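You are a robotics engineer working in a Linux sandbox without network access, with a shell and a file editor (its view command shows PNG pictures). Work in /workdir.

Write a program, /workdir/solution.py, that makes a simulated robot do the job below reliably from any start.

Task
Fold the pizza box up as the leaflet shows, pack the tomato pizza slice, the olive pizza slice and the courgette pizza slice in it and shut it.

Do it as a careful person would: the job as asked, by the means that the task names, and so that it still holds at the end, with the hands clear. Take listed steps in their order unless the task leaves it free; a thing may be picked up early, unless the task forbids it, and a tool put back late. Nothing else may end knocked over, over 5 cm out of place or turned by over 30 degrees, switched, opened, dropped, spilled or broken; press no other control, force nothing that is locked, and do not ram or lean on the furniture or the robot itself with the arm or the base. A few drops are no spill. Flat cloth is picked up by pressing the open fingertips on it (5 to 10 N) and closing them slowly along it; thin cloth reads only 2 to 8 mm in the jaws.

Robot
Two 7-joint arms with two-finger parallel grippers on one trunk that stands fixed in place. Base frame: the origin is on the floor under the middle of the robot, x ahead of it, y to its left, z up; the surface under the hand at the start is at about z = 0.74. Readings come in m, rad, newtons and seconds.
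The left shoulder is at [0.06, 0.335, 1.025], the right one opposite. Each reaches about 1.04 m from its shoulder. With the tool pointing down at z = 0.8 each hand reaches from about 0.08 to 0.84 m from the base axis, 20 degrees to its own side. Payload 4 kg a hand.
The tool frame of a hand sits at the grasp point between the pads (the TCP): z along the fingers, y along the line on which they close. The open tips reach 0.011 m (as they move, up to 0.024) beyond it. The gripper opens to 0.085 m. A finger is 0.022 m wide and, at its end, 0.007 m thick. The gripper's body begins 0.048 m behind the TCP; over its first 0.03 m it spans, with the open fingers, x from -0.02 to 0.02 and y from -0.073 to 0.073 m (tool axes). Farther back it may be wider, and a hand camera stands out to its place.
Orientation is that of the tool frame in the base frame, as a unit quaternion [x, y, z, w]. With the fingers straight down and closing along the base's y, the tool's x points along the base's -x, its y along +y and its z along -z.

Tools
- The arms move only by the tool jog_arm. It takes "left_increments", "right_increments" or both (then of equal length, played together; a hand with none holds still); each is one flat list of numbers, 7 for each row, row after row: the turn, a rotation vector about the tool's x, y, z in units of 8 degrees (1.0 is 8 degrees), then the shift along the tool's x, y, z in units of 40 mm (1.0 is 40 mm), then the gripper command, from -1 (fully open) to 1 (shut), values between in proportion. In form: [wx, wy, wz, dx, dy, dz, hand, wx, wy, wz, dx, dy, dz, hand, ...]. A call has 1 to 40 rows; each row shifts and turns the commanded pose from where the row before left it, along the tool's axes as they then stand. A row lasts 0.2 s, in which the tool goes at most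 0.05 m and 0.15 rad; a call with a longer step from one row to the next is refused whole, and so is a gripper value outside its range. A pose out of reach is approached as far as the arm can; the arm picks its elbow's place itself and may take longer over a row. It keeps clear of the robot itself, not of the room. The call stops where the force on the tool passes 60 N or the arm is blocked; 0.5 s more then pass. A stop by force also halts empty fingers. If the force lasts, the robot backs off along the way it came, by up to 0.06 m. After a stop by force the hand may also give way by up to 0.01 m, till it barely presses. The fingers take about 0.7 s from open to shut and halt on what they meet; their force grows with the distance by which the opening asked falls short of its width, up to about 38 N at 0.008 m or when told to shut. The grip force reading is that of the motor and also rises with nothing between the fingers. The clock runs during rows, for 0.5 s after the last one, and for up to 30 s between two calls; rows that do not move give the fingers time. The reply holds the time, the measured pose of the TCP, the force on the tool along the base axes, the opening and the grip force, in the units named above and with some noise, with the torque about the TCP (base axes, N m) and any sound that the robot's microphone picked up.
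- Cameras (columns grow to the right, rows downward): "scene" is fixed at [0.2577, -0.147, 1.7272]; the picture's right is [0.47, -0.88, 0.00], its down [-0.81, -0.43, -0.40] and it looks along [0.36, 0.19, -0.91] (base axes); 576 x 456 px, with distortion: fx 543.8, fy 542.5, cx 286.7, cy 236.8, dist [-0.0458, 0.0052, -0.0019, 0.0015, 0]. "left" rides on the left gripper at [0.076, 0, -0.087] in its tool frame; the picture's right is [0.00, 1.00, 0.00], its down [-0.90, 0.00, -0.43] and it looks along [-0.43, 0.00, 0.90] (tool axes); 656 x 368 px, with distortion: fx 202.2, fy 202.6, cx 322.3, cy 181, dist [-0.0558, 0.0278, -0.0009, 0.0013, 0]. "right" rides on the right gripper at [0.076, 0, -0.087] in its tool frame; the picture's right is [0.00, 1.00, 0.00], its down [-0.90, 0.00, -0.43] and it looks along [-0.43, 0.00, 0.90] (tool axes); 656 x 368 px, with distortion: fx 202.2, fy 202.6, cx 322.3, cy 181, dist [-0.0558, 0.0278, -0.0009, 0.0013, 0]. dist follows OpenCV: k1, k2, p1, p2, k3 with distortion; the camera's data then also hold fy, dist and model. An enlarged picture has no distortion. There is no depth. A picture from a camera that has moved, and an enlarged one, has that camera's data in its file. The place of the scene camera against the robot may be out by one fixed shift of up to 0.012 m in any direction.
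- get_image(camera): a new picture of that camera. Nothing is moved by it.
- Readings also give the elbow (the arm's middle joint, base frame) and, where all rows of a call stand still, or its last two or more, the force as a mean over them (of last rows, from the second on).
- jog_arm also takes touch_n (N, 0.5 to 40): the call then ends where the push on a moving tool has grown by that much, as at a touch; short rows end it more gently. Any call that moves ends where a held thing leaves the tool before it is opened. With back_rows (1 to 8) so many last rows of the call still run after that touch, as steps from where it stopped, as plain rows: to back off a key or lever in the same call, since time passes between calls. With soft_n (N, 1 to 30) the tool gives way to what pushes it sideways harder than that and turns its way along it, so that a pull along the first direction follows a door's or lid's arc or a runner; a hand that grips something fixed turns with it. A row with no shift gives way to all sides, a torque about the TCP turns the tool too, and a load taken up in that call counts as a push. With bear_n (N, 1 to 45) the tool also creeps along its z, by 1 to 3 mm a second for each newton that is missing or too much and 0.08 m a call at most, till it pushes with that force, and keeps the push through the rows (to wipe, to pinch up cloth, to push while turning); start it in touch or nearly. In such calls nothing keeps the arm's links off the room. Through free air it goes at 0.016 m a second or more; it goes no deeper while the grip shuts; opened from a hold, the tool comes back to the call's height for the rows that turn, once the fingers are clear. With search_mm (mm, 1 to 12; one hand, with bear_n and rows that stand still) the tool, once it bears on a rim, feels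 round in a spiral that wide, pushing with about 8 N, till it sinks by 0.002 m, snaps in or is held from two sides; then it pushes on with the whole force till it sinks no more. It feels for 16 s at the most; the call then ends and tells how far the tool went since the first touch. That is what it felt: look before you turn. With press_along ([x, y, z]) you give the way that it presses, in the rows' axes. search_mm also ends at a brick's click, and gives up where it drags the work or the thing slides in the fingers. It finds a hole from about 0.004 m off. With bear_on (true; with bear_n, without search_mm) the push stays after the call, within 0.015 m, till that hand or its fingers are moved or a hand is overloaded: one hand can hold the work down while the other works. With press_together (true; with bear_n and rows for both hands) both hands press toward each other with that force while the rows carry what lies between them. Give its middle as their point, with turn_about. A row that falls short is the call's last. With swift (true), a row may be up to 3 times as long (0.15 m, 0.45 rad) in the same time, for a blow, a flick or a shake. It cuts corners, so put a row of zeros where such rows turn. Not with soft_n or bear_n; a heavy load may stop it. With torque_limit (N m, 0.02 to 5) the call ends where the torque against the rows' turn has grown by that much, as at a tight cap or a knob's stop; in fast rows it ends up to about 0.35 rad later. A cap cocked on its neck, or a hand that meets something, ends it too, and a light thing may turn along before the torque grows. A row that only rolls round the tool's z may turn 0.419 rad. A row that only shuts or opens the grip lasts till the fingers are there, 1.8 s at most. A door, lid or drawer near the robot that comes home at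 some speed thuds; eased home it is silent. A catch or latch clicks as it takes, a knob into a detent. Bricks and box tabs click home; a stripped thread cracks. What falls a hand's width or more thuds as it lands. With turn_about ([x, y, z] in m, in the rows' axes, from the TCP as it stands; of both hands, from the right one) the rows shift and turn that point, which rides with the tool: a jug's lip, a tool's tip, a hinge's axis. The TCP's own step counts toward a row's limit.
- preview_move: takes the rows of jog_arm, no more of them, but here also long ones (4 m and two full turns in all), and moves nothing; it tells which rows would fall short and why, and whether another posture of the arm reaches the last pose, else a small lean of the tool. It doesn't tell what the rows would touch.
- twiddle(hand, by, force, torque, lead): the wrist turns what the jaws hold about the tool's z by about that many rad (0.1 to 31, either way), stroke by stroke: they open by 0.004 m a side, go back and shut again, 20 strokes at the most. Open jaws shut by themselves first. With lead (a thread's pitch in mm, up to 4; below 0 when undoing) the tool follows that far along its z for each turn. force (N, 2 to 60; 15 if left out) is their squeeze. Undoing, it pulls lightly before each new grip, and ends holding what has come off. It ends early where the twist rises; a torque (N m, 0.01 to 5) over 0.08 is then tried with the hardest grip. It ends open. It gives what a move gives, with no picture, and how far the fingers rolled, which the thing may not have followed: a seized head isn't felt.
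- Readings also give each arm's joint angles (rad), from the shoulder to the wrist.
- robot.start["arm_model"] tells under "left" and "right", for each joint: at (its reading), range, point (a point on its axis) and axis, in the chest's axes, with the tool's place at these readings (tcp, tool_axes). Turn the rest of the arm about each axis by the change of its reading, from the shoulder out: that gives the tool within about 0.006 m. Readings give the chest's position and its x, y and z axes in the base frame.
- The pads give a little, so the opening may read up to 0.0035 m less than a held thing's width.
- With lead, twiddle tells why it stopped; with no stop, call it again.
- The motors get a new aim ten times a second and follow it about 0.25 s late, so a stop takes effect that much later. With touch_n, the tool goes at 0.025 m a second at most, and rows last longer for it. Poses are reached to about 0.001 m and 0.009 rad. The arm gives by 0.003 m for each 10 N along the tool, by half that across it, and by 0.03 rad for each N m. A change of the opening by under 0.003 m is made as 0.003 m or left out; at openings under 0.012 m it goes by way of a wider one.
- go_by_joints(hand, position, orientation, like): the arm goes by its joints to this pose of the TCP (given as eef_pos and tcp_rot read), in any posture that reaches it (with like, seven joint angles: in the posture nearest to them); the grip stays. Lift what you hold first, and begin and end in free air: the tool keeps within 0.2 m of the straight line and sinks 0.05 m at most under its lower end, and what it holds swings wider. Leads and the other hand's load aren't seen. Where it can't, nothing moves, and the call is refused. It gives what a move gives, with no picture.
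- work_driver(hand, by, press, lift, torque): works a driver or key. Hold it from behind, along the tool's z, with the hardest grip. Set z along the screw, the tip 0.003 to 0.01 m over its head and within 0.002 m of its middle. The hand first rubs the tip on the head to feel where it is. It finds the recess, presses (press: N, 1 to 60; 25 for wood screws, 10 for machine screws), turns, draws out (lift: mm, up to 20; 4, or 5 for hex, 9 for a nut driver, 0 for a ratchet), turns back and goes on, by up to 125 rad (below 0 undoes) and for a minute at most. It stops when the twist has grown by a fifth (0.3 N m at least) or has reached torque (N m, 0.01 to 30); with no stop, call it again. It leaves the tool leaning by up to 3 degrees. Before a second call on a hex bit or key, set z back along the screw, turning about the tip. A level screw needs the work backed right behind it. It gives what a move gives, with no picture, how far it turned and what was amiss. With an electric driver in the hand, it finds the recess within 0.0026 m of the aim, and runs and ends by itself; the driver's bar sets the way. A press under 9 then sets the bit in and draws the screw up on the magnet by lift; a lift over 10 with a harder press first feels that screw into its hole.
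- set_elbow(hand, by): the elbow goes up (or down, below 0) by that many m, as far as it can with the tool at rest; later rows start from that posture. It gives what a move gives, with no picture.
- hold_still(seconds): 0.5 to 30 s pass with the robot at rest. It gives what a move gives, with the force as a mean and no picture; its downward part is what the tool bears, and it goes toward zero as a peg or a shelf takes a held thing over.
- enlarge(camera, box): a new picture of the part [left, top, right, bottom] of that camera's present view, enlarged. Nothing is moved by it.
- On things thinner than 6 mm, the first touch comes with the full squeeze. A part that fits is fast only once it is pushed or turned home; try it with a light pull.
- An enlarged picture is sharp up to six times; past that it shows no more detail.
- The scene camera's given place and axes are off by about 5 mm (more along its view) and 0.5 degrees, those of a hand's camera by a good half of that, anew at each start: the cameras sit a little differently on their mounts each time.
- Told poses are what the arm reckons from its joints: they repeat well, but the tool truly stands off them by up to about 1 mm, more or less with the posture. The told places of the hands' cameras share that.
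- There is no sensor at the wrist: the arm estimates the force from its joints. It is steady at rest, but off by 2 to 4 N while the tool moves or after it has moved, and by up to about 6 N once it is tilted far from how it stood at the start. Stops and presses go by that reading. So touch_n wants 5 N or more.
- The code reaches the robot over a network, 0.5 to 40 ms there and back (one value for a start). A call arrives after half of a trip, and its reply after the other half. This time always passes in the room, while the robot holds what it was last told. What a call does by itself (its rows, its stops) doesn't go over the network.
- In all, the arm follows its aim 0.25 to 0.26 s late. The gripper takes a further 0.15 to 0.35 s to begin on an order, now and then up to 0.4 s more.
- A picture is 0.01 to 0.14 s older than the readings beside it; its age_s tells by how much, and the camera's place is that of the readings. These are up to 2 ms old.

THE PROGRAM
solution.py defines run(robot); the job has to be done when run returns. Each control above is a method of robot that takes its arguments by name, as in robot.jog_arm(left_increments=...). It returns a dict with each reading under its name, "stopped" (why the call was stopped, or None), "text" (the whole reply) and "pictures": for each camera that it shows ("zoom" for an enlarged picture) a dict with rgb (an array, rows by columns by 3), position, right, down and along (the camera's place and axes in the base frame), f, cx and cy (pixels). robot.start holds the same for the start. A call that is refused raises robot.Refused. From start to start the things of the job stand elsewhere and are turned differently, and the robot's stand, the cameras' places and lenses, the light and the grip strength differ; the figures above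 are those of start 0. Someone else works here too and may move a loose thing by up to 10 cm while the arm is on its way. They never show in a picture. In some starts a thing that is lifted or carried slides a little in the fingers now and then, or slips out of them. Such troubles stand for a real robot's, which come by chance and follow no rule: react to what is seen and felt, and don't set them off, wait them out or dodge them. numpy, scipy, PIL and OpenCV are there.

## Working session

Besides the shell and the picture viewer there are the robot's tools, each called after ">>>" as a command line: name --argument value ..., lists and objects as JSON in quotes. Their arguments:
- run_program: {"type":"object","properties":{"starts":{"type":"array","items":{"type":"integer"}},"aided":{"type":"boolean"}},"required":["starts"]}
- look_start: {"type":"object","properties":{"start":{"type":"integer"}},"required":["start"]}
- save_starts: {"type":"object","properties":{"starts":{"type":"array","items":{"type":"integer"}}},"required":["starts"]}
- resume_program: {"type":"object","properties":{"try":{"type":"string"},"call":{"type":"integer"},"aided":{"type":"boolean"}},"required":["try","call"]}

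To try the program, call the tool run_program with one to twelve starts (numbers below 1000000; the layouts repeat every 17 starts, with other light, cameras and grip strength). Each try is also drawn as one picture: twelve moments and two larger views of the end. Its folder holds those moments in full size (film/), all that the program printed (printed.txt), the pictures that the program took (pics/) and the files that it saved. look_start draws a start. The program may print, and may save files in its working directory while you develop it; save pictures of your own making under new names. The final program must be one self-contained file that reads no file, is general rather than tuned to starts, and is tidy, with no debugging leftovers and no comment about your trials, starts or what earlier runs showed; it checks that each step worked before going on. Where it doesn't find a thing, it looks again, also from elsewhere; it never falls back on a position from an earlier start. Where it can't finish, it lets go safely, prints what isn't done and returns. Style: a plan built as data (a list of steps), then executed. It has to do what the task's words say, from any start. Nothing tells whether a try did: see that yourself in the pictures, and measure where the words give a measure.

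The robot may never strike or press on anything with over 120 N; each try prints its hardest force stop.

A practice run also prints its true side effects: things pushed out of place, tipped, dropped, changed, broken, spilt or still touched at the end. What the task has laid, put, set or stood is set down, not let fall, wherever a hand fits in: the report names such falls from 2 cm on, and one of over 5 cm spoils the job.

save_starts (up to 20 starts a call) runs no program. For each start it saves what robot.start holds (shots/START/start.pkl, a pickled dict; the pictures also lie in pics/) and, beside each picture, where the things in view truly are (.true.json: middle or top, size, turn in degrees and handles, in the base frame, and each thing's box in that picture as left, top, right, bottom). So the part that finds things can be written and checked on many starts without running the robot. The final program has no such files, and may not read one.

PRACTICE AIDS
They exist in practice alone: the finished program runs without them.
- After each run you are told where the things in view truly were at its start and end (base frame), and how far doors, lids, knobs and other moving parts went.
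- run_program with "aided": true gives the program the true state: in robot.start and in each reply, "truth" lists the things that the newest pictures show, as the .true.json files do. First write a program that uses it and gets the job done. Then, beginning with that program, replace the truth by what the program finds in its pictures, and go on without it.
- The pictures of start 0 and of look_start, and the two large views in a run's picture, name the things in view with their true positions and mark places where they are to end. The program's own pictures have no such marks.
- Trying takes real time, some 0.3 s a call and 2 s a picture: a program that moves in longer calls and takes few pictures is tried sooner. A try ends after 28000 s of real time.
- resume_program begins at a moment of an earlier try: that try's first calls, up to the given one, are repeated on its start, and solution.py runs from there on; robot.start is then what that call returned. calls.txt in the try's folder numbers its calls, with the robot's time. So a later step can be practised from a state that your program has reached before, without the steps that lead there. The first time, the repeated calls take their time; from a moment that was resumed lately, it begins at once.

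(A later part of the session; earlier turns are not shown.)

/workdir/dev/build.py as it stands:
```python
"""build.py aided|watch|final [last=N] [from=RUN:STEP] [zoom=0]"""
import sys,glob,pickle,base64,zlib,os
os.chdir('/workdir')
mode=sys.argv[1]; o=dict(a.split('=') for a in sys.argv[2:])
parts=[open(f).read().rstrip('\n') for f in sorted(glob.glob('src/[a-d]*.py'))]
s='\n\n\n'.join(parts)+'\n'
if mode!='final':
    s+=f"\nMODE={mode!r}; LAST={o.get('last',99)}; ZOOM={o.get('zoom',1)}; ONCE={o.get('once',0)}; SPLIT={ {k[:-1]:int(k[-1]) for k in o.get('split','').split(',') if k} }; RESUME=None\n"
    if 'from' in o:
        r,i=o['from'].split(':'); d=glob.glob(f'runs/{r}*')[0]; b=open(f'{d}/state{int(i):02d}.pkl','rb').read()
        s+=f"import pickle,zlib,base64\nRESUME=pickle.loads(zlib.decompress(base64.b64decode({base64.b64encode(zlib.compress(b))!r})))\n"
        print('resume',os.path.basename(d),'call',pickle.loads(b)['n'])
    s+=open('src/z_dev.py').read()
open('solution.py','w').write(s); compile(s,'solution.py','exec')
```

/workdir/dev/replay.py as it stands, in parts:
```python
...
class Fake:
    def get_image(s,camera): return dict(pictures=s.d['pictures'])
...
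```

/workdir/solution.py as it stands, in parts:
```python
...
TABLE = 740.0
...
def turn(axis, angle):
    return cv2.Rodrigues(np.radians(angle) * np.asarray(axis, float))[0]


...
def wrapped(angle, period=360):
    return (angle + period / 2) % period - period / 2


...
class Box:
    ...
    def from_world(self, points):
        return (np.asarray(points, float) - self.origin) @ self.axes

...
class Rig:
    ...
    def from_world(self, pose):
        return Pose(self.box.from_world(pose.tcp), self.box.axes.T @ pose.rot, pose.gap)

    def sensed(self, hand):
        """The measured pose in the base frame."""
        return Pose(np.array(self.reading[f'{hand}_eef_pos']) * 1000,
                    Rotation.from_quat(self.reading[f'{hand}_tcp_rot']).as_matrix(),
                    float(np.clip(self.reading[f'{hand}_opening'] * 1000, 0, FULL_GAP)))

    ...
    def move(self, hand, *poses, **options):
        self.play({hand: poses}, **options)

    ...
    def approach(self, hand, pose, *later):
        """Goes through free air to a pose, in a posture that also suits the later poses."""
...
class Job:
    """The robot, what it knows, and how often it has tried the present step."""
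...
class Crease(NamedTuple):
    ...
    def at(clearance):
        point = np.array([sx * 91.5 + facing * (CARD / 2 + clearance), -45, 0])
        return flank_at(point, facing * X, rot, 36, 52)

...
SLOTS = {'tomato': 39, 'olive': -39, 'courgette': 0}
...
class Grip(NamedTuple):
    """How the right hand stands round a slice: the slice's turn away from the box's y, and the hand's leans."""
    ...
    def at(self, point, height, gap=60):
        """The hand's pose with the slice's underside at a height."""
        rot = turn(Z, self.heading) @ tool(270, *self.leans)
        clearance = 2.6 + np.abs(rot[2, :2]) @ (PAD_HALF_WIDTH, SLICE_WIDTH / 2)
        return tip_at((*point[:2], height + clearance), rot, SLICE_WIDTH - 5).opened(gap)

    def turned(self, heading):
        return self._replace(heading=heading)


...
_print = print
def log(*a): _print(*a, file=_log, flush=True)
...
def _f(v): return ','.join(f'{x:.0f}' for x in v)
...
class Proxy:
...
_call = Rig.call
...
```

```bash
cd /workdir; cat > dev/g3.py <<'E'
def run(robot):
    proxy = Proxy(robot); job = Job(proxy); rig = job.rig; rig.call = lambda c, **k: _call(rig, c, **k)
    rng = np.random.default_rng(int(robot.start['right_eef_pos'][0] * 1e4))
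    T = dict(proxy.T); job.box.origin = np.array([550., 100, TABLE])
    def do(f, *a, **k):
        t = rig.reading['clock']; st = ''
        try: f(*a, **k)
        except Halt: st = '!'
        r = rig.reading; return st, r['right_opening'] * 1000, r['right_finger_force'], r['clock'] - t
    def meas():
        v = np.mean([do(rig.wait, .5)[1:3] for _ in range(3)], 0); return f'{v[0]:.1f}/{v[1]:.1f}'
    P = [(60, 38), (60, 38.5), (60, 39)]
    first = int(rng.integers(len(P)))
    for i, kind in enumerate(SLOTS):
        t = T[kind + ' pizza slice']; c = job.box.from_world(np.array(t['centre']) * 1000 - 10 * Z); h = wrapped(t['yaw'] - 90, 180)
        c = c - turn(Z, t['yaw']) @ X * 6
        grip = Grip(h, (10, 0))
        try: rig.approach('right', grip.at(c, 110), grip.at(c, 10)); rig.move('right', grip.at(c, c[2] + 28), grip.at(c, c[2]))
        except Halt: continue
        wide, ask = P[(first + i) % len(P)]; o = f'{kind[:3]} {wide} {ask}:'; base = None
        for k in range(45):
            _time.sleep(rng.uniform(0, .1))
            st, op, f, dt = do(rig.grip, 'right', ask)
            if st or f > 5 or dt > 1.85 or op > ask + 2 or op < ask - 2.5: o += f' base {base} kick#{k} {op:.1f}/{f}{st}({dt:.1f})'; break
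            if base is None: base = meas()
            do(rig.grip, 'right', wide)
        else: do(rig.grip, 'right', ask); o += ' nokick'
        do(rig.wait, 1); o += ' after ' + meas()
        def rel():
            t = proxy.T[kind + ' pizza slice']; s = rig.sensed('right'); return np.r_[(np.array(t['centre']) * 1000 - s.tcp) @ s.rot, t['tilt']]
        proxy.get_image(camera='right'); r0 = rel(); o += ' carry '
        g2 = grip.turned(h * .5); c2 = c + (0, -40, 0)
        for pose, opt in ((grip.at(c, 40, ask), dict(step=10)), (g2.at(c2, 40, ask), dict(step=20, swing=.1)), (g2.at(c2, 66, ask), dict(step=25)), (grip.at(c, 66, ask), dict(step=25, swing=.1)), (grip.at(c, 36, ask), dict(step=15))):
            for _ in range(5):
                st = do(rig.move, 'right', pose, **opt)[0]; o += st or '.'
                if not st: break
        proxy.get_image(camera='right'); o += ' slid ' + _f(rel() - r0)
        for _ in range(5):
            st = do(rig.move, 'right', grip.at(c, c[2] + .5, ask), step=5, touch_n=8)[0]; o += st or '.'
            if not st: break
        do(rig.grip, 'right', 60); do(rig.move, 'right', grip.at(c, 110))
        log(o); _print(o)
E
python3 dev/build.py watch; cat dev/g3.py >> solution.py
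```

```text
(no output)
```

>>> run_program --starts '[0,1,2,3,4,5,7,8,9,11,13,14]' --aided true

```text
start 0: the program ran to its end; ended at 98 s after 72 calls; force stops 0; side effects: none; picture: runs/062_start0/film.png
truly, at the start (base frame, m): pizza box middle [0.581, 0.099, 0.741], turned -11.0 degrees; tomato pizza slice middle [0.662, -0.339, 0.762], turned -7.0 degrees; pizza box inside top [0.581, 0.101, 0.743], turned -11.0 degrees; olive pizza slice middle [0.676, -0.262, 0.762], turned -13.0 degrees; courgette pizza slice middle [0.69, -0.185, 0.762], turned -13.0 degrees; pizza box left side middle [0.466, 0.122, 0.741], turned to 0.0 degrees (shut 90.0, open 0.0); pizza box left back ear middle [0.487, 0.227, 0.741], turned to 0.0 degrees (shut 90.0, open 0.0); pizza box back wall middle [0.602, 0.204, 0.741], turned to -0.0 degrees (shut 90.0, open 0.0); pizza board middle [0.676, -0.262, 0.746], turned -10.0 degrees; pizza box left front ear middle [0.445, 0.016, 0.741], turned to -0.0 degrees (shut 90.0, open 0.0); pizza box front wall middle [0.56, -0.006, 0.741], turned to -0.0 degrees (shut 90.0, open 0.0); pizza box left lid wing middle [0.517, 0.328, 0.741], turned to 0.0 degrees (shut 90.0, open 0.0); pizza box inner wall middle [0.549, -0.062, 0.741], turned to -0.0 degrees (shut 90.0, open 0.0); pizza box lid middle [0.621, 0.304, 0.741], turned to 0.0 degrees (shut 90.0, open 0.0); pizza box right side middle [0.696, 0.076, 0.741], turned to 0.0 degrees (shut 90.0, open 0.0); pizza box wall top middle [0.554, -0.034, 0.741], turned to -0.0 degrees (shut 90.0, open 0.0)
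truly, at the end (base frame, m): pizza box middle [0.581, 0.099, 0.741], turned -11.0 degrees; tomato pizza slice middle [0.662, -0.339, 0.762], turned -7.0 degrees; pizza box inside top [0.581, 0.101, 0.743], turned -11.0 degrees; olive pizza slice middle [0.676, -0.261, 0.762], turned -13.0 degrees; courgette pizza slice middle [0.69, -0.184, 0.762], turned -13.0 degrees; pizza board middle [0.676, -0.262, 0.746], turned -10.0 degrees; pizza box right front ear middle [0.674, -0.029, 0.741], turned to -0.0 degrees (shut 90.0, open 0.0); pizza box inner wall middle [0.549, -0.062, 0.741], turned to -0.0 degrees (shut 90.0, open 0.0); pizza box wall top middle [0.554, -0.034, 0.741], turned to -0.0 degrees (shut 90.0, open 0.0); pizza box front wall middle [0.56, -0.006, 0.741], turned to -0.0 degrees (shut 90.0, open 0.0); pizza box left side middle [0.466, 0.122, 0.741], turned to 0.0 degrees (shut 90.0, open 0.0); pizza box left back ear middle [0.487, 0.227, 0.741], turned to 0.0 degrees (shut 90.0, open 0.0); pizza box right side middle [0.696, 0.076, 0.741], turned to 0.0 degrees (shut 90.0, open 0.0); pizza box back wall middle [0.602, 0.204, 0.741], turned to -0.0 degrees (shut 90.0, open 0.0); pizza box left front ear middle [0.445, 0.016, 0.741], turned to -0.0 degrees (shut 90.0, open 0.0); pizza box left lid wing middle [0.517, 0.328, 0.741], turned to 0.0 degrees (shut 90.0, open 0.0)
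truly, parts that move: pizza box left side turns from 90 (shut) to 0 (open) degrees: 0 at the start, 0 to 0 on the way, 0 at the end; pizza box left back ear turns from 90 (shut) to 0 (open) degrees: 0 at the start, 0 to 0 on the way, 0 at the end; pizza box back wall turns from 90 (shut) to 0 (open) degrees: -0 at the start, -0 to -0 on the way, -0 at the end; pizza box left front ear turns from 90 (shut) to 0 (open) degrees: -0 at the start, -0 to -0 on the way, -0 at the end; pizza box front wall turns from 90 (shut) to 0 (open) degrees: -0 at the start, -0 to -0 on the way, -0 at the end; pizza box left lid wing turns from 90 (shut) to 0 (open) degrees: 0 at the start, 0 to 0 on the way, 0 at the end; pizza box inner wall turns from 90 (shut) to 0 (open) degrees: -0 at the start, -0 to -0 on the way, -0 at the end; pizza box lid turns from 90 (shut) to 0 (open) degrees: 0 at the start, 0 to 0 on the way, 0 at the end
tom 60 38: base 38.9/1.5 kick#6 38.9/0.0!(2.9) after 39.1/0.8 carry ..... slid -0,0,5,0.
oli 60 38.5: base 39.2/1.5 kick#1 41.1/1.3!(2.2) after 38.9/1.7 carry ..... slid -1,0,4,2.
cou 60 39: base None kick#0 39.6/1.4(2.1) after 39.3/1.4 carry ..... slid -0,-1,0,0.

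start 1: the program ran to its end; ended at 70 s after 51 calls; force stops 0; side effects: none; picture: runs/062_start1/film.png
truly, at the start (base frame, m): pizza box middle [0.643, 0.27, 0.741], turned 4.0 degrees; tomato pizza slice middle [0.681, -0.099, 0.762], turned -112.0 degrees; pizza box inside top [0.643, 0.272, 0.743], turned 4.0 degrees; olive pizza slice middle [0.751, -0.133, 0.762], turned -118.0 degrees; courgette pizza slice middle [0.821, -0.166, 0.762], turned -119.0 degrees; pizza box left side middle [0.527, 0.262, 0.741], turned to 0.0 degrees (shut 90.0, open 0.0); pizza box left back ear middle [0.519, 0.368, 0.741], turned to 0.0 degrees (shut 90.0, open 0.0); pizza box back wall middle [0.636, 0.377, 0.741], turned to -0.0 degrees (shut 90.0, open 0.0); pizza box left front ear middle [0.535, 0.155, 0.741], turned to -0.0 degrees (shut 90.0, open 0.0); pizza box left lid wing middle [0.522, 0.474, 0.741], turned to 0.0 degrees (shut 90.0, open 0.0); pizza box front wall middle [0.651, 0.163, 0.741], turned to -0.0 degrees (shut 90.0, open 0.0); pizza box lid middle [0.628, 0.479, 0.741], turned to 0.0 degrees (shut 90.0, open 0.0); pizza box wall top middle [0.653, 0.134, 0.741], turned to -0.0 degrees (shut 90.0, open 0.0); pizza box right side middle [0.76, 0.279, 0.741], turned to 0.0 degrees (shut 90.0, open 0.0); pizza box right back ear middle [0.752, 0.385, 0.741], turned to 0.0 degrees (shut 90.0, open 0.0); pizza box inner wall middle [0.655, 0.106, 0.741], turned to -0.0 degrees (shut 90.0, open 0.0)
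truly, at the end (base frame, m): pizza box middle [0.643, 0.27, 0.741], turned 4.0 degrees; tomato pizza slice middle [0.682, -0.098, 0.762], turned -112.0 degrees; pizza box inside top [0.643, 0.272, 0.743], turned 4.0 degrees; olive pizza slice middle [0.753, -0.133, 0.762], turned -118.0 degrees; courgette pizza slice middle [0.821, -0.166, 0.762], turned -119.0 degrees; pizza board middle [0.751, -0.133, 0.746], turned -116.0 degrees; pizza box left side middle [0.527, 0.262, 0.741], turned to 0.0 degrees (shut 90.0, open 0.0); pizza box left back ear middle [0.519, 0.368, 0.741], turned to 0.0 degrees (shut 90.0, open 0.0); pizza box back wall middle [0.636, 0.377, 0.741], turned to -0.0 degrees (shut 90.0, open 0.0); pizza box inner wall middle [0.655, 0.106, 0.741], turned to -0.0 degrees (shut 90.0, open 0.0); pizza box left front ear middle [0.535, 0.155, 0.741], turned to -0.0 degrees (shut 90.0, open 0.0); pizza box left lid wing middle [0.522, 0.474, 0.741], turned to 0.0 degrees (shut 90.0, open 0.0); pizza box front wall middle [0.651, 0.163, 0.741], turned to -0.0 degrees (shut 90.0, open 0.0); pizza box lid middle [0.628, 0.479, 0.741], turned to 0.0 degrees (shut 90.0, open 0.0); pizza box wall top middle [0.653, 0.134, 0.741], turned to -0.0 degrees (shut 90.0, open 0.0); pizza box right side middle [0.76, 0.279, 0.741], turned to 0.0 degrees (shut 90.0, open 0.0)
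truly, parts that move: pizza box left side turns from 90 (shut) to 0 (open) degrees: 0 at the start, 0 to 0 on the way, 0 at the end; pizza box left back ear turns from 90 (shut) to 0 (open) degrees: 0 at the start, 0 to 0 on the way, 0 at the end; pizza box back wall turns from 90 (shut) to 0 (open) degrees: -0 at the start, -0 to -0 on the way, -0 at the end; pizza box left front ear turns from 90 (shut) to 0 (open) degrees: -0 at the start, -0 to -0 on the way, -0 at the end; pizza box left lid wing turns from 90 (shut) to 0 (open) degrees: 0 at the start, 0 to 0 on the way, 0 at the end; pizza box front wall turns from 90 (shut) to 0 (open) degrees: -0 at the start, -0 to -0 on the way, -0 at the end; pizza box lid turns from 90 (shut) to 0 (open) degrees: 0 at the start, 0 to 0 on the way, 0 at the end; pizza box wall top turns from 90 (shut) to 0 (open) degrees: -0 at the start, -0 to -0 on the way, -0 at the end
tom 60 38.5: base 38.8/1.2 kick#4 38.8/0.1!(2.0) after 39.1/0.7 carry ..... slid -0,-1,2,0.
oli 60 39: base 39.6/1.3 kick#1 38.8/0.1!(2.0) after 38.9/0.6 carry ..... slid -0,-0,2,0.

start 2: the program ran to its end; ended at 91 s after 65 calls; force stops 0; side effects: none; picture: runs/062_start2/film.png
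truly, at the start (base frame, m): pizza box middle [0.499, 0.014, 0.741], turned -8.0 degrees; tomato pizza slice middle [0.682, -0.265, 0.762], turned 130.0 degrees; pizza box inside top [0.499, 0.016, 0.743], turned -8.0 degrees; olive pizza slice middle [0.619, -0.312, 0.762], turned 124.0 degrees; courgette pizza slice middle [0.556, -0.358, 0.762], turned 123.0 degrees; pizza box back wall middle [0.513, 0.121, 0.741], turned to -0.0 degrees (shut 90.0, open 0.0); pizza box right back ear middle [0.629, 0.104, 0.741], turned to 0.0 degrees (shut 90.0, open 0.0); pizza box right side middle [0.615, -0.001, 0.741], turned to 0.0 degrees (shut 90.0, open 0.0); pizza box lid middle [0.527, 0.222, 0.741], turned to 0.0 degrees (shut 90.0, open 0.0); pizza box left back ear middle [0.397, 0.136, 0.741], turned to 0.0 degrees (shut 90.0, open 0.0); pizza box right lid wing middle [0.633, 0.211, 0.741], turned to 0.0 degrees (shut 90.0, open 0.0); pizza box left side middle [0.383, 0.03, 0.741], turned to 0.0 degrees (shut 90.0, open 0.0); pizza box front wall middle [0.485, -0.092, 0.741], turned to -0.0 degrees (shut 90.0, open 0.0); pizza board middle [0.619, -0.312, 0.746], turned 127.0 degrees; pizza box left lid wing middle [0.422, 0.239, 0.741], turned to 0.0 degrees (shut 90.0, open 0.0); pizza box right front ear middle [0.601, -0.108, 0.741], turned to -0.0 degrees (shut 90.0, open 0.0)
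truly, at the end (base frame, m): pizza box middle [0.499, 0.014, 0.741], turned -8.0 degrees; tomato pizza slice middle [0.681, -0.265, 0.762], turned 130.0 degrees; pizza box inside top [0.499, 0.016, 0.743], turned -8.0 degrees; olive pizza slice middle [0.619, -0.312, 0.762], turned 124.0 degrees; courgette pizza slice middle [0.556, -0.359, 0.762], turned 123.0 degrees; pizza board middle [0.619, -0.312, 0.746], turned 127.0 degrees; pizza box inner wall middle [0.477, -0.149, 0.741], turned to -0.0 degrees (shut 90.0, open 0.0); pizza box back wall middle [0.513, 0.121, 0.741], turned to -0.0 degrees (shut 90.0, open 0.0); pizza box right back ear middle [0.629, 0.104, 0.741], turned to 0.0 degrees (shut 90.0, open 0.0); pizza box wall top middle [0.481, -0.121, 0.741], turned to -0.0 degrees (shut 90.0, open 0.0); pizza box right front ear middle [0.601, -0.108, 0.741], turned to -0.0 degrees (shut 90.0, open 0.0); pizza box right side middle [0.615, -0.001, 0.741], turned to 0.0 degrees (shut 90.0, open 0.0); pizza box lid middle [0.527, 0.222, 0.741], turned to 0.0 degrees (shut 90.0, open 0.0); pizza box left back ear middle [0.397, 0.136, 0.741], turned to 0.0 degrees (shut 90.0, open 0.0); pizza box front wall middle [0.485, -0.092, 0.741], turned to -0.0 degrees (shut 90.0, open 0.0); pizza box right lid wing middle [0.633, 0.211, 0.741], turned to 0.0 degrees (shut 90.0, open 0.0)
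truly, parts that move: pizza box back wall turns from 90 (shut) to 0 (open) degrees: -0 at the start, -0 to -0 on the way, -0 at the end; pizza box right back ear turns from 90 (shut) to 0 (open) degrees: 0 at the start, 0 to 0 on the way, 0 at the end; pizza box right side turns from 90 (shut) to 0 (open) degrees: 0 at the start, 0 to 0 on the way, 0 at the end; pizza box lid turns from 90 (shut) to 0 (open) degrees: 0 at the start, 0 to 0 on the way, 0 at the end; pizza box left back ear turns from 90 (shut) to 0 (open) degrees: 0 at the start, 0 to 0 on the way, 0 at the end; pizza box right lid wing turns from 90 (shut) to 0 (open) degrees: 0 at the start, 0 to 0 on the way, 0 at the end; pizza box left side turns from 90 (shut) to 0 (open) degrees: 0 at the start, 0 to 0 on the way, 0 at the end; pizza box front wall turns from 90 (shut) to 0 (open) degrees: -0 at the start, -0 to -0 on the way, -0 at the end
tom 60 38: base 39.1/1.8 kick#4 36.8/15.5(1.5) after 38.9/1.3 carry !..... slid 1,-0,0,0.
oli 60 38.5: base None kick#0 35.2/14.3(2.4) after 39.1/1.0 carry !..... slid -0,0,0,0.
cou 60 39: base None kick#0 39.6/1.7(2.4) after 39.6/1.0 carry ..... slid 0,-0,-0,0.

start 3: the program ran to its end; ended at 119 s after 93 calls; force stops 0; side effects: none; picture: runs/062_start3/film.png
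truly, at the start (base frame, m): pizza box middle [0.494, 0.223, 0.741], turned 25.0 degrees; tomato pizza slice middle [0.466, -0.178, 0.762], turned -35.0 degrees; pizza box inside top [0.493, 0.224, 0.743], turned 25.0 degrees; olive pizza slice middle [0.513, -0.116, 0.762], turned -41.0 degrees; courgette pizza slice middle [0.561, -0.054, 0.762], turned -41.0 degrees; pizza box back wall middle [0.449, 0.32, 0.741], turned to -0.0 degrees (shut 90.0, open 0.0); pizza box front wall middle [0.538, 0.125, 0.741], turned to -0.0 degrees (shut 90.0, open 0.0); pizza box right side middle [0.6, 0.271, 0.741], turned to -0.0 degrees (shut 90.0, open 0.0); pizza box left side middle [0.387, 0.174, 0.741], turned to 0.0 degrees (shut 90.0, open 0.0); pizza box wall top middle [0.55, 0.099, 0.741], turned to -0.0 degrees (shut 90.0, open 0.0); pizza box right back ear middle [0.556, 0.368, 0.741], turned to 0.0 degrees (shut 90.0, open 0.0); pizza box left back ear middle [0.343, 0.271, 0.741], turned to 0.0 degrees (shut 90.0, open 0.0); pizza box right front ear middle [0.645, 0.174, 0.741], turned to -0.0 degrees (shut 90.0, open 0.0); pizza box left front ear middle [0.432, 0.076, 0.741], turned to -0.0 degrees (shut 90.0, open 0.0); pizza box inner wall middle [0.562, 0.073, 0.741], turned to -0.0 degrees (shut 90.0, open 0.0); pizza box lid middle [0.407, 0.413, 0.741], turned to -0.0 degrees (shut 90.0, open 0.0)
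truly, at the end (base frame, m): pizza box middle [0.494, 0.223, 0.741], turned 25.0 degrees; tomato pizza slice middle [0.465, -0.178, 0.762], turned -35.0 degrees; pizza box inside top [0.493, 0.224, 0.743], turned 25.0 degrees; olive pizza slice middle [0.513, -0.116, 0.762], turned -41.0 degrees; courgette pizza slice middle [0.561, -0.054, 0.762], turned -41.0 degrees; pizza board middle [0.513, -0.116, 0.746], turned -38.0 degrees; pizza box inner wall middle [0.562, 0.073, 0.741], turned to -0.0 degrees (shut 90.0, open 0.0); pizza box wall top middle [0.55, 0.099, 0.741], turned to -0.0 degrees (shut 90.0, open 0.0); pizza box front wall middle [0.538, 0.125, 0.741], turned to -0.0 degrees (shut 90.0, open 0.0); pizza box left front ear middle [0.432, 0.076, 0.741], turned to -0.0 degrees (shut 90.0, open 0.0); pizza box back wall middle [0.449, 0.32, 0.741], turned to -0.0 degrees (shut 90.0, open 0.0); pizza box right side middle [0.6, 0.271, 0.741], turned to -0.0 degrees (shut 90.0, open 0.0); pizza box left side middle [0.387, 0.174, 0.741], turned to 0.0 degrees (shut 90.0, open 0.0); pizza box right front ear middle [0.645, 0.174, 0.741], turned to -0.0 degrees (shut 90.0, open 0.0); pizza box right back ear middle [0.556, 0.368, 0.741], turned to 0.0 degrees (shut 90.0, open 0.0); pizza box left back ear middle [0.343, 0.271, 0.741], turned to 0.0 degrees (shut 90.0, open 0.0)
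truly, parts that move: pizza box back wall turns from 90 (shut) to 0 (open) degrees: -0 at the start, -0 to -0 on the way, -0 at the end; pizza box front wall turns from 90 (shut) to 0 (open) degrees: -0 at the start, -0 to -0 on the way, -0 at the end; pizza box right side turns from 90 (shut) to 0 (open) degrees: -0 at the start, -0 to -0 on the way, -0 at the end; pizza box left side turns from 90 (shut) to 0 (open) degrees: 0 at the start, 0 to 0 on the way, 0 at the end; pizza box wall top turns from 90 (shut) to 0 (open) degrees: -0 at the start, -0 to -0 on the way, -0 at the end; pizza box right back ear turns from 90 (shut) to 0 (open) degrees: 0 at the start, 0 to 0 on the way, 0 at the end; pizza box left back ear turns from 90 (shut) to 0 (open) degrees: 0 at the start, 0 to 0 on the way, 0 at the end; pizza box right front ear turns from 90 (shut) to 0 (open) degrees: -0 at the start, -0 to -0 on the way, -0 at the end
tom 60 38: base 38.7/1.3 kick#1 40.8/0.2!(2.0) after 38.4/1.7 carry ..... slid -1,1,0,0.
oli 60 38.5: base 38.4/1.6 kick#6 37.1/2.9!(2.0) after 39.0/0.6 carry ..... slid -0,1,0,0.
cou 60 39: base 39.2/1.2 kick#9 41.9/0.1!(2.0) after 39.2/1.3 carry ..... slid -0,-0,0,0.

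start 4: the program ran to its end; ended at 77 s after 64 calls; force stops 0; side effects: none; picture: runs/062_start4/film.png
truly, at the start (base frame, m): pizza box middle [0.591, 0.157, 0.741], turned -9.0 degrees; tomato pizza slice middle [0.511, -0.263, 0.762], turned -49.0 degrees; pizza box inside top [0.591, 0.159, 0.743], turned -9.0 degrees; olive pizza slice middle [0.573, -0.216, 0.762], turned -55.0 degrees; courgette pizza slice middle [0.634, -0.168, 0.762], turned -56.0 degrees; pizza board middle [0.573, -0.216, 0.746], turned -53.0 degrees; pizza box left side middle [0.475, 0.176, 0.741], turned to 0.0 degrees (shut 90.0, open 0.0); pizza box left front ear middle [0.458, 0.07, 0.741], turned to -0.0 degrees (shut 90.0, open 0.0); pizza box front wall middle [0.574, 0.051, 0.741], turned to -0.0 degrees (shut 90.0, open 0.0); pizza box wall top middle [0.569, 0.023, 0.741], turned to -0.0 degrees (shut 90.0, open 0.0); pizza box left back ear middle [0.492, 0.281, 0.741], turned to 0.0 degrees (shut 90.0, open 0.0); pizza box inner wall middle [0.565, -0.005, 0.741], turned to -0.0 degrees (shut 90.0, open 0.0); pizza box back wall middle [0.608, 0.263, 0.741], turned to -0.0 degrees (shut 90.0, open 0.0); pizza box right side middle [0.706, 0.139, 0.741], turned to 0.0 degrees (shut 90.0, open 0.0); pizza box right front ear middle [0.689, 0.033, 0.741], turned to -0.0 degrees (shut 90.0, open 0.0); pizza box right back ear middle [0.723, 0.244, 0.741], turned to 0.0 degrees (shut 90.0, open 0.0)
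truly, at the end (base frame, m): pizza box middle [0.591, 0.157, 0.741], turned -9.0 degrees; tomato pizza slice middle [0.511, -0.263, 0.762], turned -49.0 degrees; pizza box inside top [0.591, 0.159, 0.743], turned -9.0 degrees; olive pizza slice middle [0.572, -0.216, 0.762], turned -55.0 degrees; courgette pizza slice middle [0.635, -0.168, 0.762], turned -56.0 degrees; pizza board middle [0.573, -0.216, 0.746], turned -53.0 degrees; pizza box inner wall middle [0.565, -0.005, 0.741], turned to -0.0 degrees (shut 90.0, open 0.0); pizza box wall top middle [0.569, 0.023, 0.741], turned to -0.0 degrees (shut 90.0, open 0.0); pizza box right front ear middle [0.689, 0.033, 0.741], turned to -0.0 degrees (shut 90.0, open 0.0); pizza box front wall middle [0.574, 0.051, 0.741], turned to -0.0 degrees (shut 90.0, open 0.0); pizza box left side middle [0.475, 0.176, 0.741], turned to 0.0 degrees (shut 90.0, open 0.0); pizza box left front ear middle [0.458, 0.07, 0.741], turned to -0.0 degrees (shut 90.0, open 0.0); pizza box left back ear middle [0.492, 0.281, 0.741], turned to 0.0 degrees (shut 90.0, open 0.0); pizza box back wall middle [0.608, 0.263, 0.741], turned to -0.0 degrees (shut 90.0, open 0.0); pizza box right side middle [0.706, 0.139, 0.741], turned to 0.0 degrees (shut 90.0, open 0.0); box leaflet middle [0.886, 0.095, 0.873], turned -93.0 degrees
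truly, parts that move: pizza box left side turns from 90 (shut) to 0 (open) degrees: 0 at the start, 0 to 0 on the way, 0 at the end; pizza box left front ear turns from 90 (shut) to 0 (open) degrees: -0 at the start, -0 to -0 on the way, -0 at the end; pizza box front wall turns from 90 (shut) to 0 (open) degrees: -0 at the start, -0 to -0 on the way, -0 at the end; pizza box wall top turns from 90 (shut) to 0 (open) degrees: -0 at the start, -0 to -0 on the way, -0 at the end; pizza box left back ear turns from 90 (shut) to 0 (open) degrees: 0 at the start, 0 to 0 on the way, 0 at the end; pizza box inner wall turns from 90 (shut) to 0 (open) degrees: -0 at the start, -0 to -0 on the way, -0 at the end; pizza box back wall turns from 90 (shut) to 0 (open) degrees: -0 at the start, -0 to -0 on the way, -0 at the end; pizza box right side turns from 90 (shut) to 0 (open) degrees: 0 at the start, 0 to 0 on the way, 0 at the end
tom 60 38.5: base 38.7/1.5 kick#2 38.4/0.1!(2.1) after 38.7/1.1 carry ..... slid 0,0,2,0.
oli 60 39: base 38.1/1.5 kick#1 39.7/1.1(1.9) after 39.7/0.9 carry ..... slid -0,-1,1,0.
cou 60 38: base None kick#0 38.7/1.8(2.0) after 38.4/1.6 carry ..... slid -1,-1,-0,0.

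start 5: the program ran to its end; ended at 94 s after 68 calls; force stops 0; side effects: none; picture: runs/062_start5/film.png
truly, at the start (base frame, m): pizza box middle [0.617, 0.17, 0.741], turned -30.0 degrees; tomato pizza slice middle [0.596, -0.093, 0.762], turned -169.0 degrees; pizza box inside top [0.618, 0.172, 0.743], turned -30.0 degrees; olive pizza slice middle [0.607, -0.17, 0.762], turned -175.0 degrees; courgette pizza slice middle [0.617, -0.247, 0.762], turned -176.0 degrees; pizza board middle [0.607, -0.17, 0.746], turned -172.0 degrees; pizza box left side middle [0.515, 0.228, 0.741], turned to 0.0 degrees (shut 90.0, open 0.0); pizza box left front ear middle [0.462, 0.135, 0.741], turned to -0.0 degrees (shut 90.0, open 0.0); pizza box left back ear middle [0.568, 0.321, 0.741], turned to 0.0 degrees (shut 90.0, open 0.0); pizza box front wall middle [0.564, 0.077, 0.741], turned to -0.0 degrees (shut 90.0, open 0.0); pizza box wall top middle [0.55, 0.052, 0.741], turned to -0.0 degrees (shut 90.0, open 0.0); pizza box back wall middle [0.67, 0.263, 0.741], turned to -0.0 degrees (shut 90.0, open 0.0); pizza box inner wall middle [0.536, 0.027, 0.741], turned to -0.0 degrees (shut 90.0, open 0.0); pizza box right side middle [0.719, 0.112, 0.741], turned to 0.0 degrees (shut 90.0, open 0.0); pizza box left lid wing middle [0.63, 0.408, 0.741], turned to 0.0 degrees (shut 90.0, open 0.0); pizza box right front ear middle [0.666, 0.019, 0.741], turned to -0.0 degrees (shut 90.0, open 0.0)
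truly, at the end (base frame, m): pizza box middle [0.617, 0.17, 0.741], turned -30.0 degrees; tomato pizza slice middle [0.597, -0.093, 0.762], turned -169.0 degrees; pizza box inside top [0.618, 0.172, 0.743], turned -30.0 degrees; olive pizza slice middle [0.607, -0.17, 0.762], turned -175.0 degrees; courgette pizza slice middle [0.619, -0.246, 0.762], turned -176.0 degrees; pizza board middle [0.607, -0.17, 0.746], turned -172.0 degrees; pizza box right front ear middle [0.666, 0.019, 0.741], turned to -0.0 degrees (shut 90.0, open 0.0); pizza box left side middle [0.515, 0.228, 0.741], turned to 0.0 degrees (shut 90.0, open 0.0); pizza box inner wall middle [0.536, 0.027, 0.741], turned to -0.0 degrees (shut 90.0, open 0.0); pizza box left front ear middle [0.462, 0.135, 0.741], turned to -0.0 degrees (shut 90.0, open 0.0); pizza box wall top middle [0.55, 0.052, 0.741], turned to -0.0 degrees (shut 90.0, open 0.0); pizza box left back ear middle [0.568, 0.321, 0.741], turned to 0.0 degrees (shut 90.0, open 0.0); pizza box front wall middle [0.564, 0.077, 0.741], turned to -0.0 degrees (shut 90.0, open 0.0); pizza box back wall middle [0.67, 0.263, 0.741], turned to -0.0 degrees (shut 90.0, open 0.0); pizza box right side middle [0.719, 0.112, 0.741], turned to 0.0 degrees (shut 90.0, open 0.0); pizza box left lid wing middle [0.63, 0.408, 0.741], turned to 0.0 degrees (shut 90.0, open 0.0)
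truly, parts that move: pizza box left side turns from 90 (shut) to 0 (open) degrees: 0 at the start, 0 to 0 on the way, 0 at the end; pizza box left front ear turns from 90 (shut) to 0 (open) degrees: -0 at the start, -0 to -0 on the way, -0 at the end; pizza box left back ear turns from 90 (shut) to 0 (open) degrees: 0 at the start, 0 to 0 on the way, 0 at the end; pizza box front wall turns from 90 (shut) to 0 (open) degrees: -0 at the start, -0 to -0 on the way, -0 at the end; pizza box wall top turns from 90 (shut) to 0 (open) degrees: -0 at the start, -0 to -0 on the way, -0 at the end; pizza box back wall turns from 90 (shut) to 0 (open) degrees: -0 at the start, -0 to -0 on the way, -0 at the end; pizza box inner wall turns from 90 (shut) to 0 (open) degrees: -0 at the start, -0 to -0 on the way, -0 at the end; pizza box right side turns from 90 (shut) to 0 (open) degrees: 0 at the start, 0 to 0 on the way, 0 at the end
tom 60 38: base 38.7/1.3 kick#3 32.0/10.1!(1.9) after 38.0/0.9 carry ..... slid 1,0,0,0.
oli 60 38.5: base None kick#0 38.7/1.5(2.0) after 38.7/1.6 carry ..... slid -0,-0,0,0.
cou 60 39: base 39.3/1.0 kick#2 39.5/0.1!(2.1) after 40.0/1.0 carry ..... slid -1,-0,4,1.

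start 7: the program ran to its end; ended at 177 s after 131 calls; force stops 0; side effects: none; picture: runs/062_start7/film.png
truly, at the start (base frame, m): pizza box middle [0.505, 0.241, 0.741], turned -1.0 degrees; tomato pizza slice middle [0.505, -0.109, 0.762], turned -121.0 degrees; pizza box inside top [0.505, 0.243, 0.743], turned -1.0 degrees; olive pizza slice middle [0.569, -0.153, 0.762], turned -127.0 degrees; courgette pizza slice middle [0.633, -0.197, 0.762], turned -128.0 degrees; pizza board middle [0.569, -0.153, 0.746], turned -124.0 degrees; pizza box front wall middle [0.504, 0.134, 0.741], turned to -0.0 degrees (shut 90.0, open 0.0); pizza box left side middle [0.388, 0.243, 0.741], turned to 0.0 degrees (shut 90.0, open 0.0); pizza box wall top middle [0.503, 0.105, 0.741], turned to -0.0 degrees (shut 90.0, open 0.0); pizza box right side middle [0.622, 0.24, 0.741], turned to 0.0 degrees (shut 90.0, open 0.0); pizza box back wall middle [0.506, 0.349, 0.741], turned to -0.0 degrees (shut 90.0, open 0.0); pizza box left front ear middle [0.387, 0.135, 0.741], turned to -0.0 degrees (shut 90.0, open 0.0); pizza box inner wall middle [0.503, 0.077, 0.741], turned to -0.0 degrees (shut 90.0, open 0.0); pizza box right front ear middle [0.621, 0.133, 0.741], turned to -0.0 degrees (shut 90.0, open 0.0); pizza box left back ear middle [0.389, 0.35, 0.741], turned to 0.0 degrees (shut 90.0, open 0.0); pizza box right back ear middle [0.623, 0.347, 0.741], turned to 0.0 degrees (shut 90.0, open 0.0)
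truly, at the end (base frame, m): pizza box middle [0.505, 0.241, 0.741], turned -1.0 degrees; tomato pizza slice middle [0.505, -0.109, 0.762], turned -121.0 degrees; pizza box inside top [0.505, 0.243, 0.743], turned -1.0 degrees; olive pizza slice middle [0.572, -0.149, 0.762], turned -127.0 degrees; courgette pizza slice middle [0.634, -0.196, 0.762], turned -128.0 degrees; pizza board middle [0.569, -0.153, 0.746], turned -124.0 degrees; pizza box front wall middle [0.504, 0.134, 0.741], turned to -0.0 degrees (shut 90.0, open 0.0); pizza box inner wall middle [0.503, 0.077, 0.741], turned to -0.0 degrees (shut 90.0, open 0.0); pizza box left side middle [0.388, 0.243, 0.741], turned to 0.0 degrees (shut 90.0, open 0.0); pizza box wall top middle [0.503, 0.105, 0.741], turned to -0.0 degrees (shut 90.0, open 0.0); pizza box right side middle [0.622, 0.24, 0.741], turned to 0.0 degrees (shut 90.0, open 0.0); pizza box back wall middle [0.506, 0.349, 0.741], turned to -0.0 degrees (shut 90.0, open 0.0); pizza box left front ear middle [0.387, 0.135, 0.741], turned to -0.0 degrees (shut 90.0, open 0.0); pizza box right front ear middle [0.621, 0.133, 0.741], turned to -0.0 degrees (shut 90.0, open 0.0); pizza box left back ear middle [0.389, 0.35, 0.741], turned to 0.0 degrees (shut 90.0, open 0.0); pizza box right back ear middle [0.623, 0.347, 0.741], turned to 0.0 degrees (shut 90.0, open 0.0)
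truly, parts that move: pizza box front wall turns from 90 (shut) to 0 (open) degrees: -0 at the start, -0 to -0 on the way, -0 at the end; pizza box left side turns from 90 (shut) to 0 (open) degrees: 0 at the start, 0 to 0 on the way, 0 at the end; pizza box wall top turns from 90 (shut) to 0 (open) degrees: -0 at the start, -0 to -0 on the way, -0 at the end; pizza box right side turns from 90 (shut) to 0 (open) degrees: 0 at the start, 0 to 0 on the way, 0 at the end; pizza box back wall turns from 90 (shut) to 0 (open) degrees: -0 at the start, -0 to -0 on the way, -0 at the end; pizza box left front ear turns from 90 (shut) to 0 (open) degrees: -0 at the start, -0 to -0 on the way, -0 at the end; pizza box inner wall turns from 90 (shut) to 0 (open) degrees: -0 at the start, -0 to -0 on the way, -0 at the end; pizza box right front ear turns from 90 (shut) to 0 (open) degrees: -0 at the start, -0 to -0 on the way, -0 at the end
tom 60 39: base None kick#0 39.3/0.2!(2.0) after 39.5/1.1 carry ..... slid 1,-0,0,0.
oli 60 38: base 38.0/2.2 kick#38 38.5/0.0!(1.9) after 38.7/0.8 carry ..... slid -0,-1,4,0.
cou 60 38.5: base None kick#0 38.7/0.0!(2.0) after 39.1/1.1 carry ..... slid 0,1,1,0.

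start 8: the program ran to its end; ended at 227 s after 161 calls; force stops 0; side effects: none; picture: runs/062_start8/film.png
truly, at the start (base frame, m): pizza box middle [0.538, 0.25, 0.741], turned -5.0 degrees; tomato pizza slice middle [0.646, -0.226, 0.762], turned 50.0 degrees; pizza box inside top [0.538, 0.252, 0.743], turned -5.0 degrees; olive pizza slice middle [0.589, -0.173, 0.762], turned 44.0 degrees; courgette pizza slice middle [0.532, -0.12, 0.762], turned 44.0 degrees; pizza box front wall middle [0.528, 0.143, 0.741], turned to -0.0 degrees (shut 90.0, open 0.0); pizza box wall top middle [0.526, 0.115, 0.741], turned to -0.0 degrees (shut 90.0, open 0.0); pizza box left side middle [0.421, 0.261, 0.741], turned to 0.0 degrees (shut 90.0, open 0.0); pizza box left front ear middle [0.412, 0.154, 0.741], turned to -0.0 degrees (shut 90.0, open 0.0); pizza box inner wall middle [0.523, 0.086, 0.741], turned to -0.0 degrees (shut 90.0, open 0.0); pizza board middle [0.589, -0.173, 0.746], turned 47.0 degrees; pizza box right side middle [0.655, 0.239, 0.741], turned to 0.0 degrees (shut 90.0, open 0.0); pizza box back wall middle [0.548, 0.357, 0.741], turned to -0.0 degrees (shut 90.0, open 0.0); pizza box right front ear middle [0.645, 0.132, 0.741], turned to -0.0 degrees (shut 90.0, open 0.0); pizza box left back ear middle [0.431, 0.367, 0.741], turned to 0.0 degrees (shut 90.0, open 0.0); pizza box right back ear middle [0.664, 0.346, 0.741], turned to 0.0 degrees (shut 90.0, open 0.0)
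truly, at the end (base frame, m): pizza box middle [0.538, 0.25, 0.741], turned -5.0 degrees; tomato pizza slice middle [0.646, -0.224, 0.762], turned 50.0 degrees; pizza box inside top [0.538, 0.252, 0.743], turned -5.0 degrees; olive pizza slice middle [0.59, -0.171, 0.762], turned 44.0 degrees; courgette pizza slice middle [0.535, -0.117, 0.762], turned 44.0 degrees; pizza board middle [0.589, -0.173, 0.746], turned 47.0 degrees; pizza box inner wall middle [0.523, 0.086, 0.741], turned to -0.0 degrees (shut 90.0, open 0.0); pizza box wall top middle [0.526, 0.115, 0.741], turned to -0.0 degrees (shut 90.0, open 0.0); pizza box front wall middle [0.528, 0.143, 0.741], turned to -0.0 degrees (shut 90.0, open 0.0); pizza box left side middle [0.421, 0.261, 0.741], turned to 0.0 degrees (shut 90.0, open 0.0); pizza box left front ear middle [0.412, 0.154, 0.741], turned to -0.0 degrees (shut 90.0, open 0.0); pizza box right front ear middle [0.645, 0.132, 0.741], turned to -0.0 degrees (shut 90.0, open 0.0); pizza box right side middle [0.655, 0.239, 0.741], turned to 0.0 degrees (shut 90.0, open 0.0); pizza box back wall middle [0.548, 0.357, 0.741], turned to -0.0 degrees (shut 90.0, open 0.0); pizza box left back ear middle [0.431, 0.367, 0.741], turned to 0.0 degrees (shut 90.0, open 0.0); pizza box right back ear middle [0.664, 0.346, 0.741], turned to 0.0 degrees (shut 90.0, open 0.0)
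truly, parts that move: pizza box front wall turns from 90 (shut) to 0 (open) degrees: -0 at the start, -0 to -0 on the way, -0 at the end; pizza box wall top turns from 90 (shut) to 0 (open) degrees: -0 at the start, -0 to -0 on the way, -0 at the end; pizza box left side turns from 90 (shut) to 0 (open) degrees: 0 at the start, 0 to 0 on the way, 0 at the end; pizza box left front ear turns from 90 (shut) to 0 (open) degrees: -0 at the start, -0 to -0 on the way, -0 at the end; pizza box inner wall turns from 90 (shut) to 0 (open) degrees: -0 at the start, -0 to -0 on the way, -0 at the end; pizza box right side turns from 90 (shut) to 0 (open) degrees: 0 at the start, 0 to 0 on the way, 0 at the end; pizza box back wall turns from 90 (shut) to 0 (open) degrees: -0 at the start, -0 to -0 on the way, -0 at the end; pizza box right front ear turns from 90 (shut) to 0 (open) degrees: -0 at the start, -0 to -0 on the way, -0 at the end
tom 60 39: base 38.0/1.9 kick#5 39.6/0.1!(2.2) after 39.6/0.5 carry ..... slid 0,0,0,1.
oli 60 38: base 38.3/1.9 kick#9 38.3/1.9!(2.0) after 38.3/1.7 carry ..... slid 0,-0,-0,0.
cou 60 38.5: base 38.9/1.7 kick#36 38.3/0.0!(1.9) after 38.9/1.0 carry ..... slid -0,0,1,1.

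start 9: the program ran to its end; ended at 79 s after 64 calls; force stops 0; side effects: none; picture: runs/062_start9/film.png
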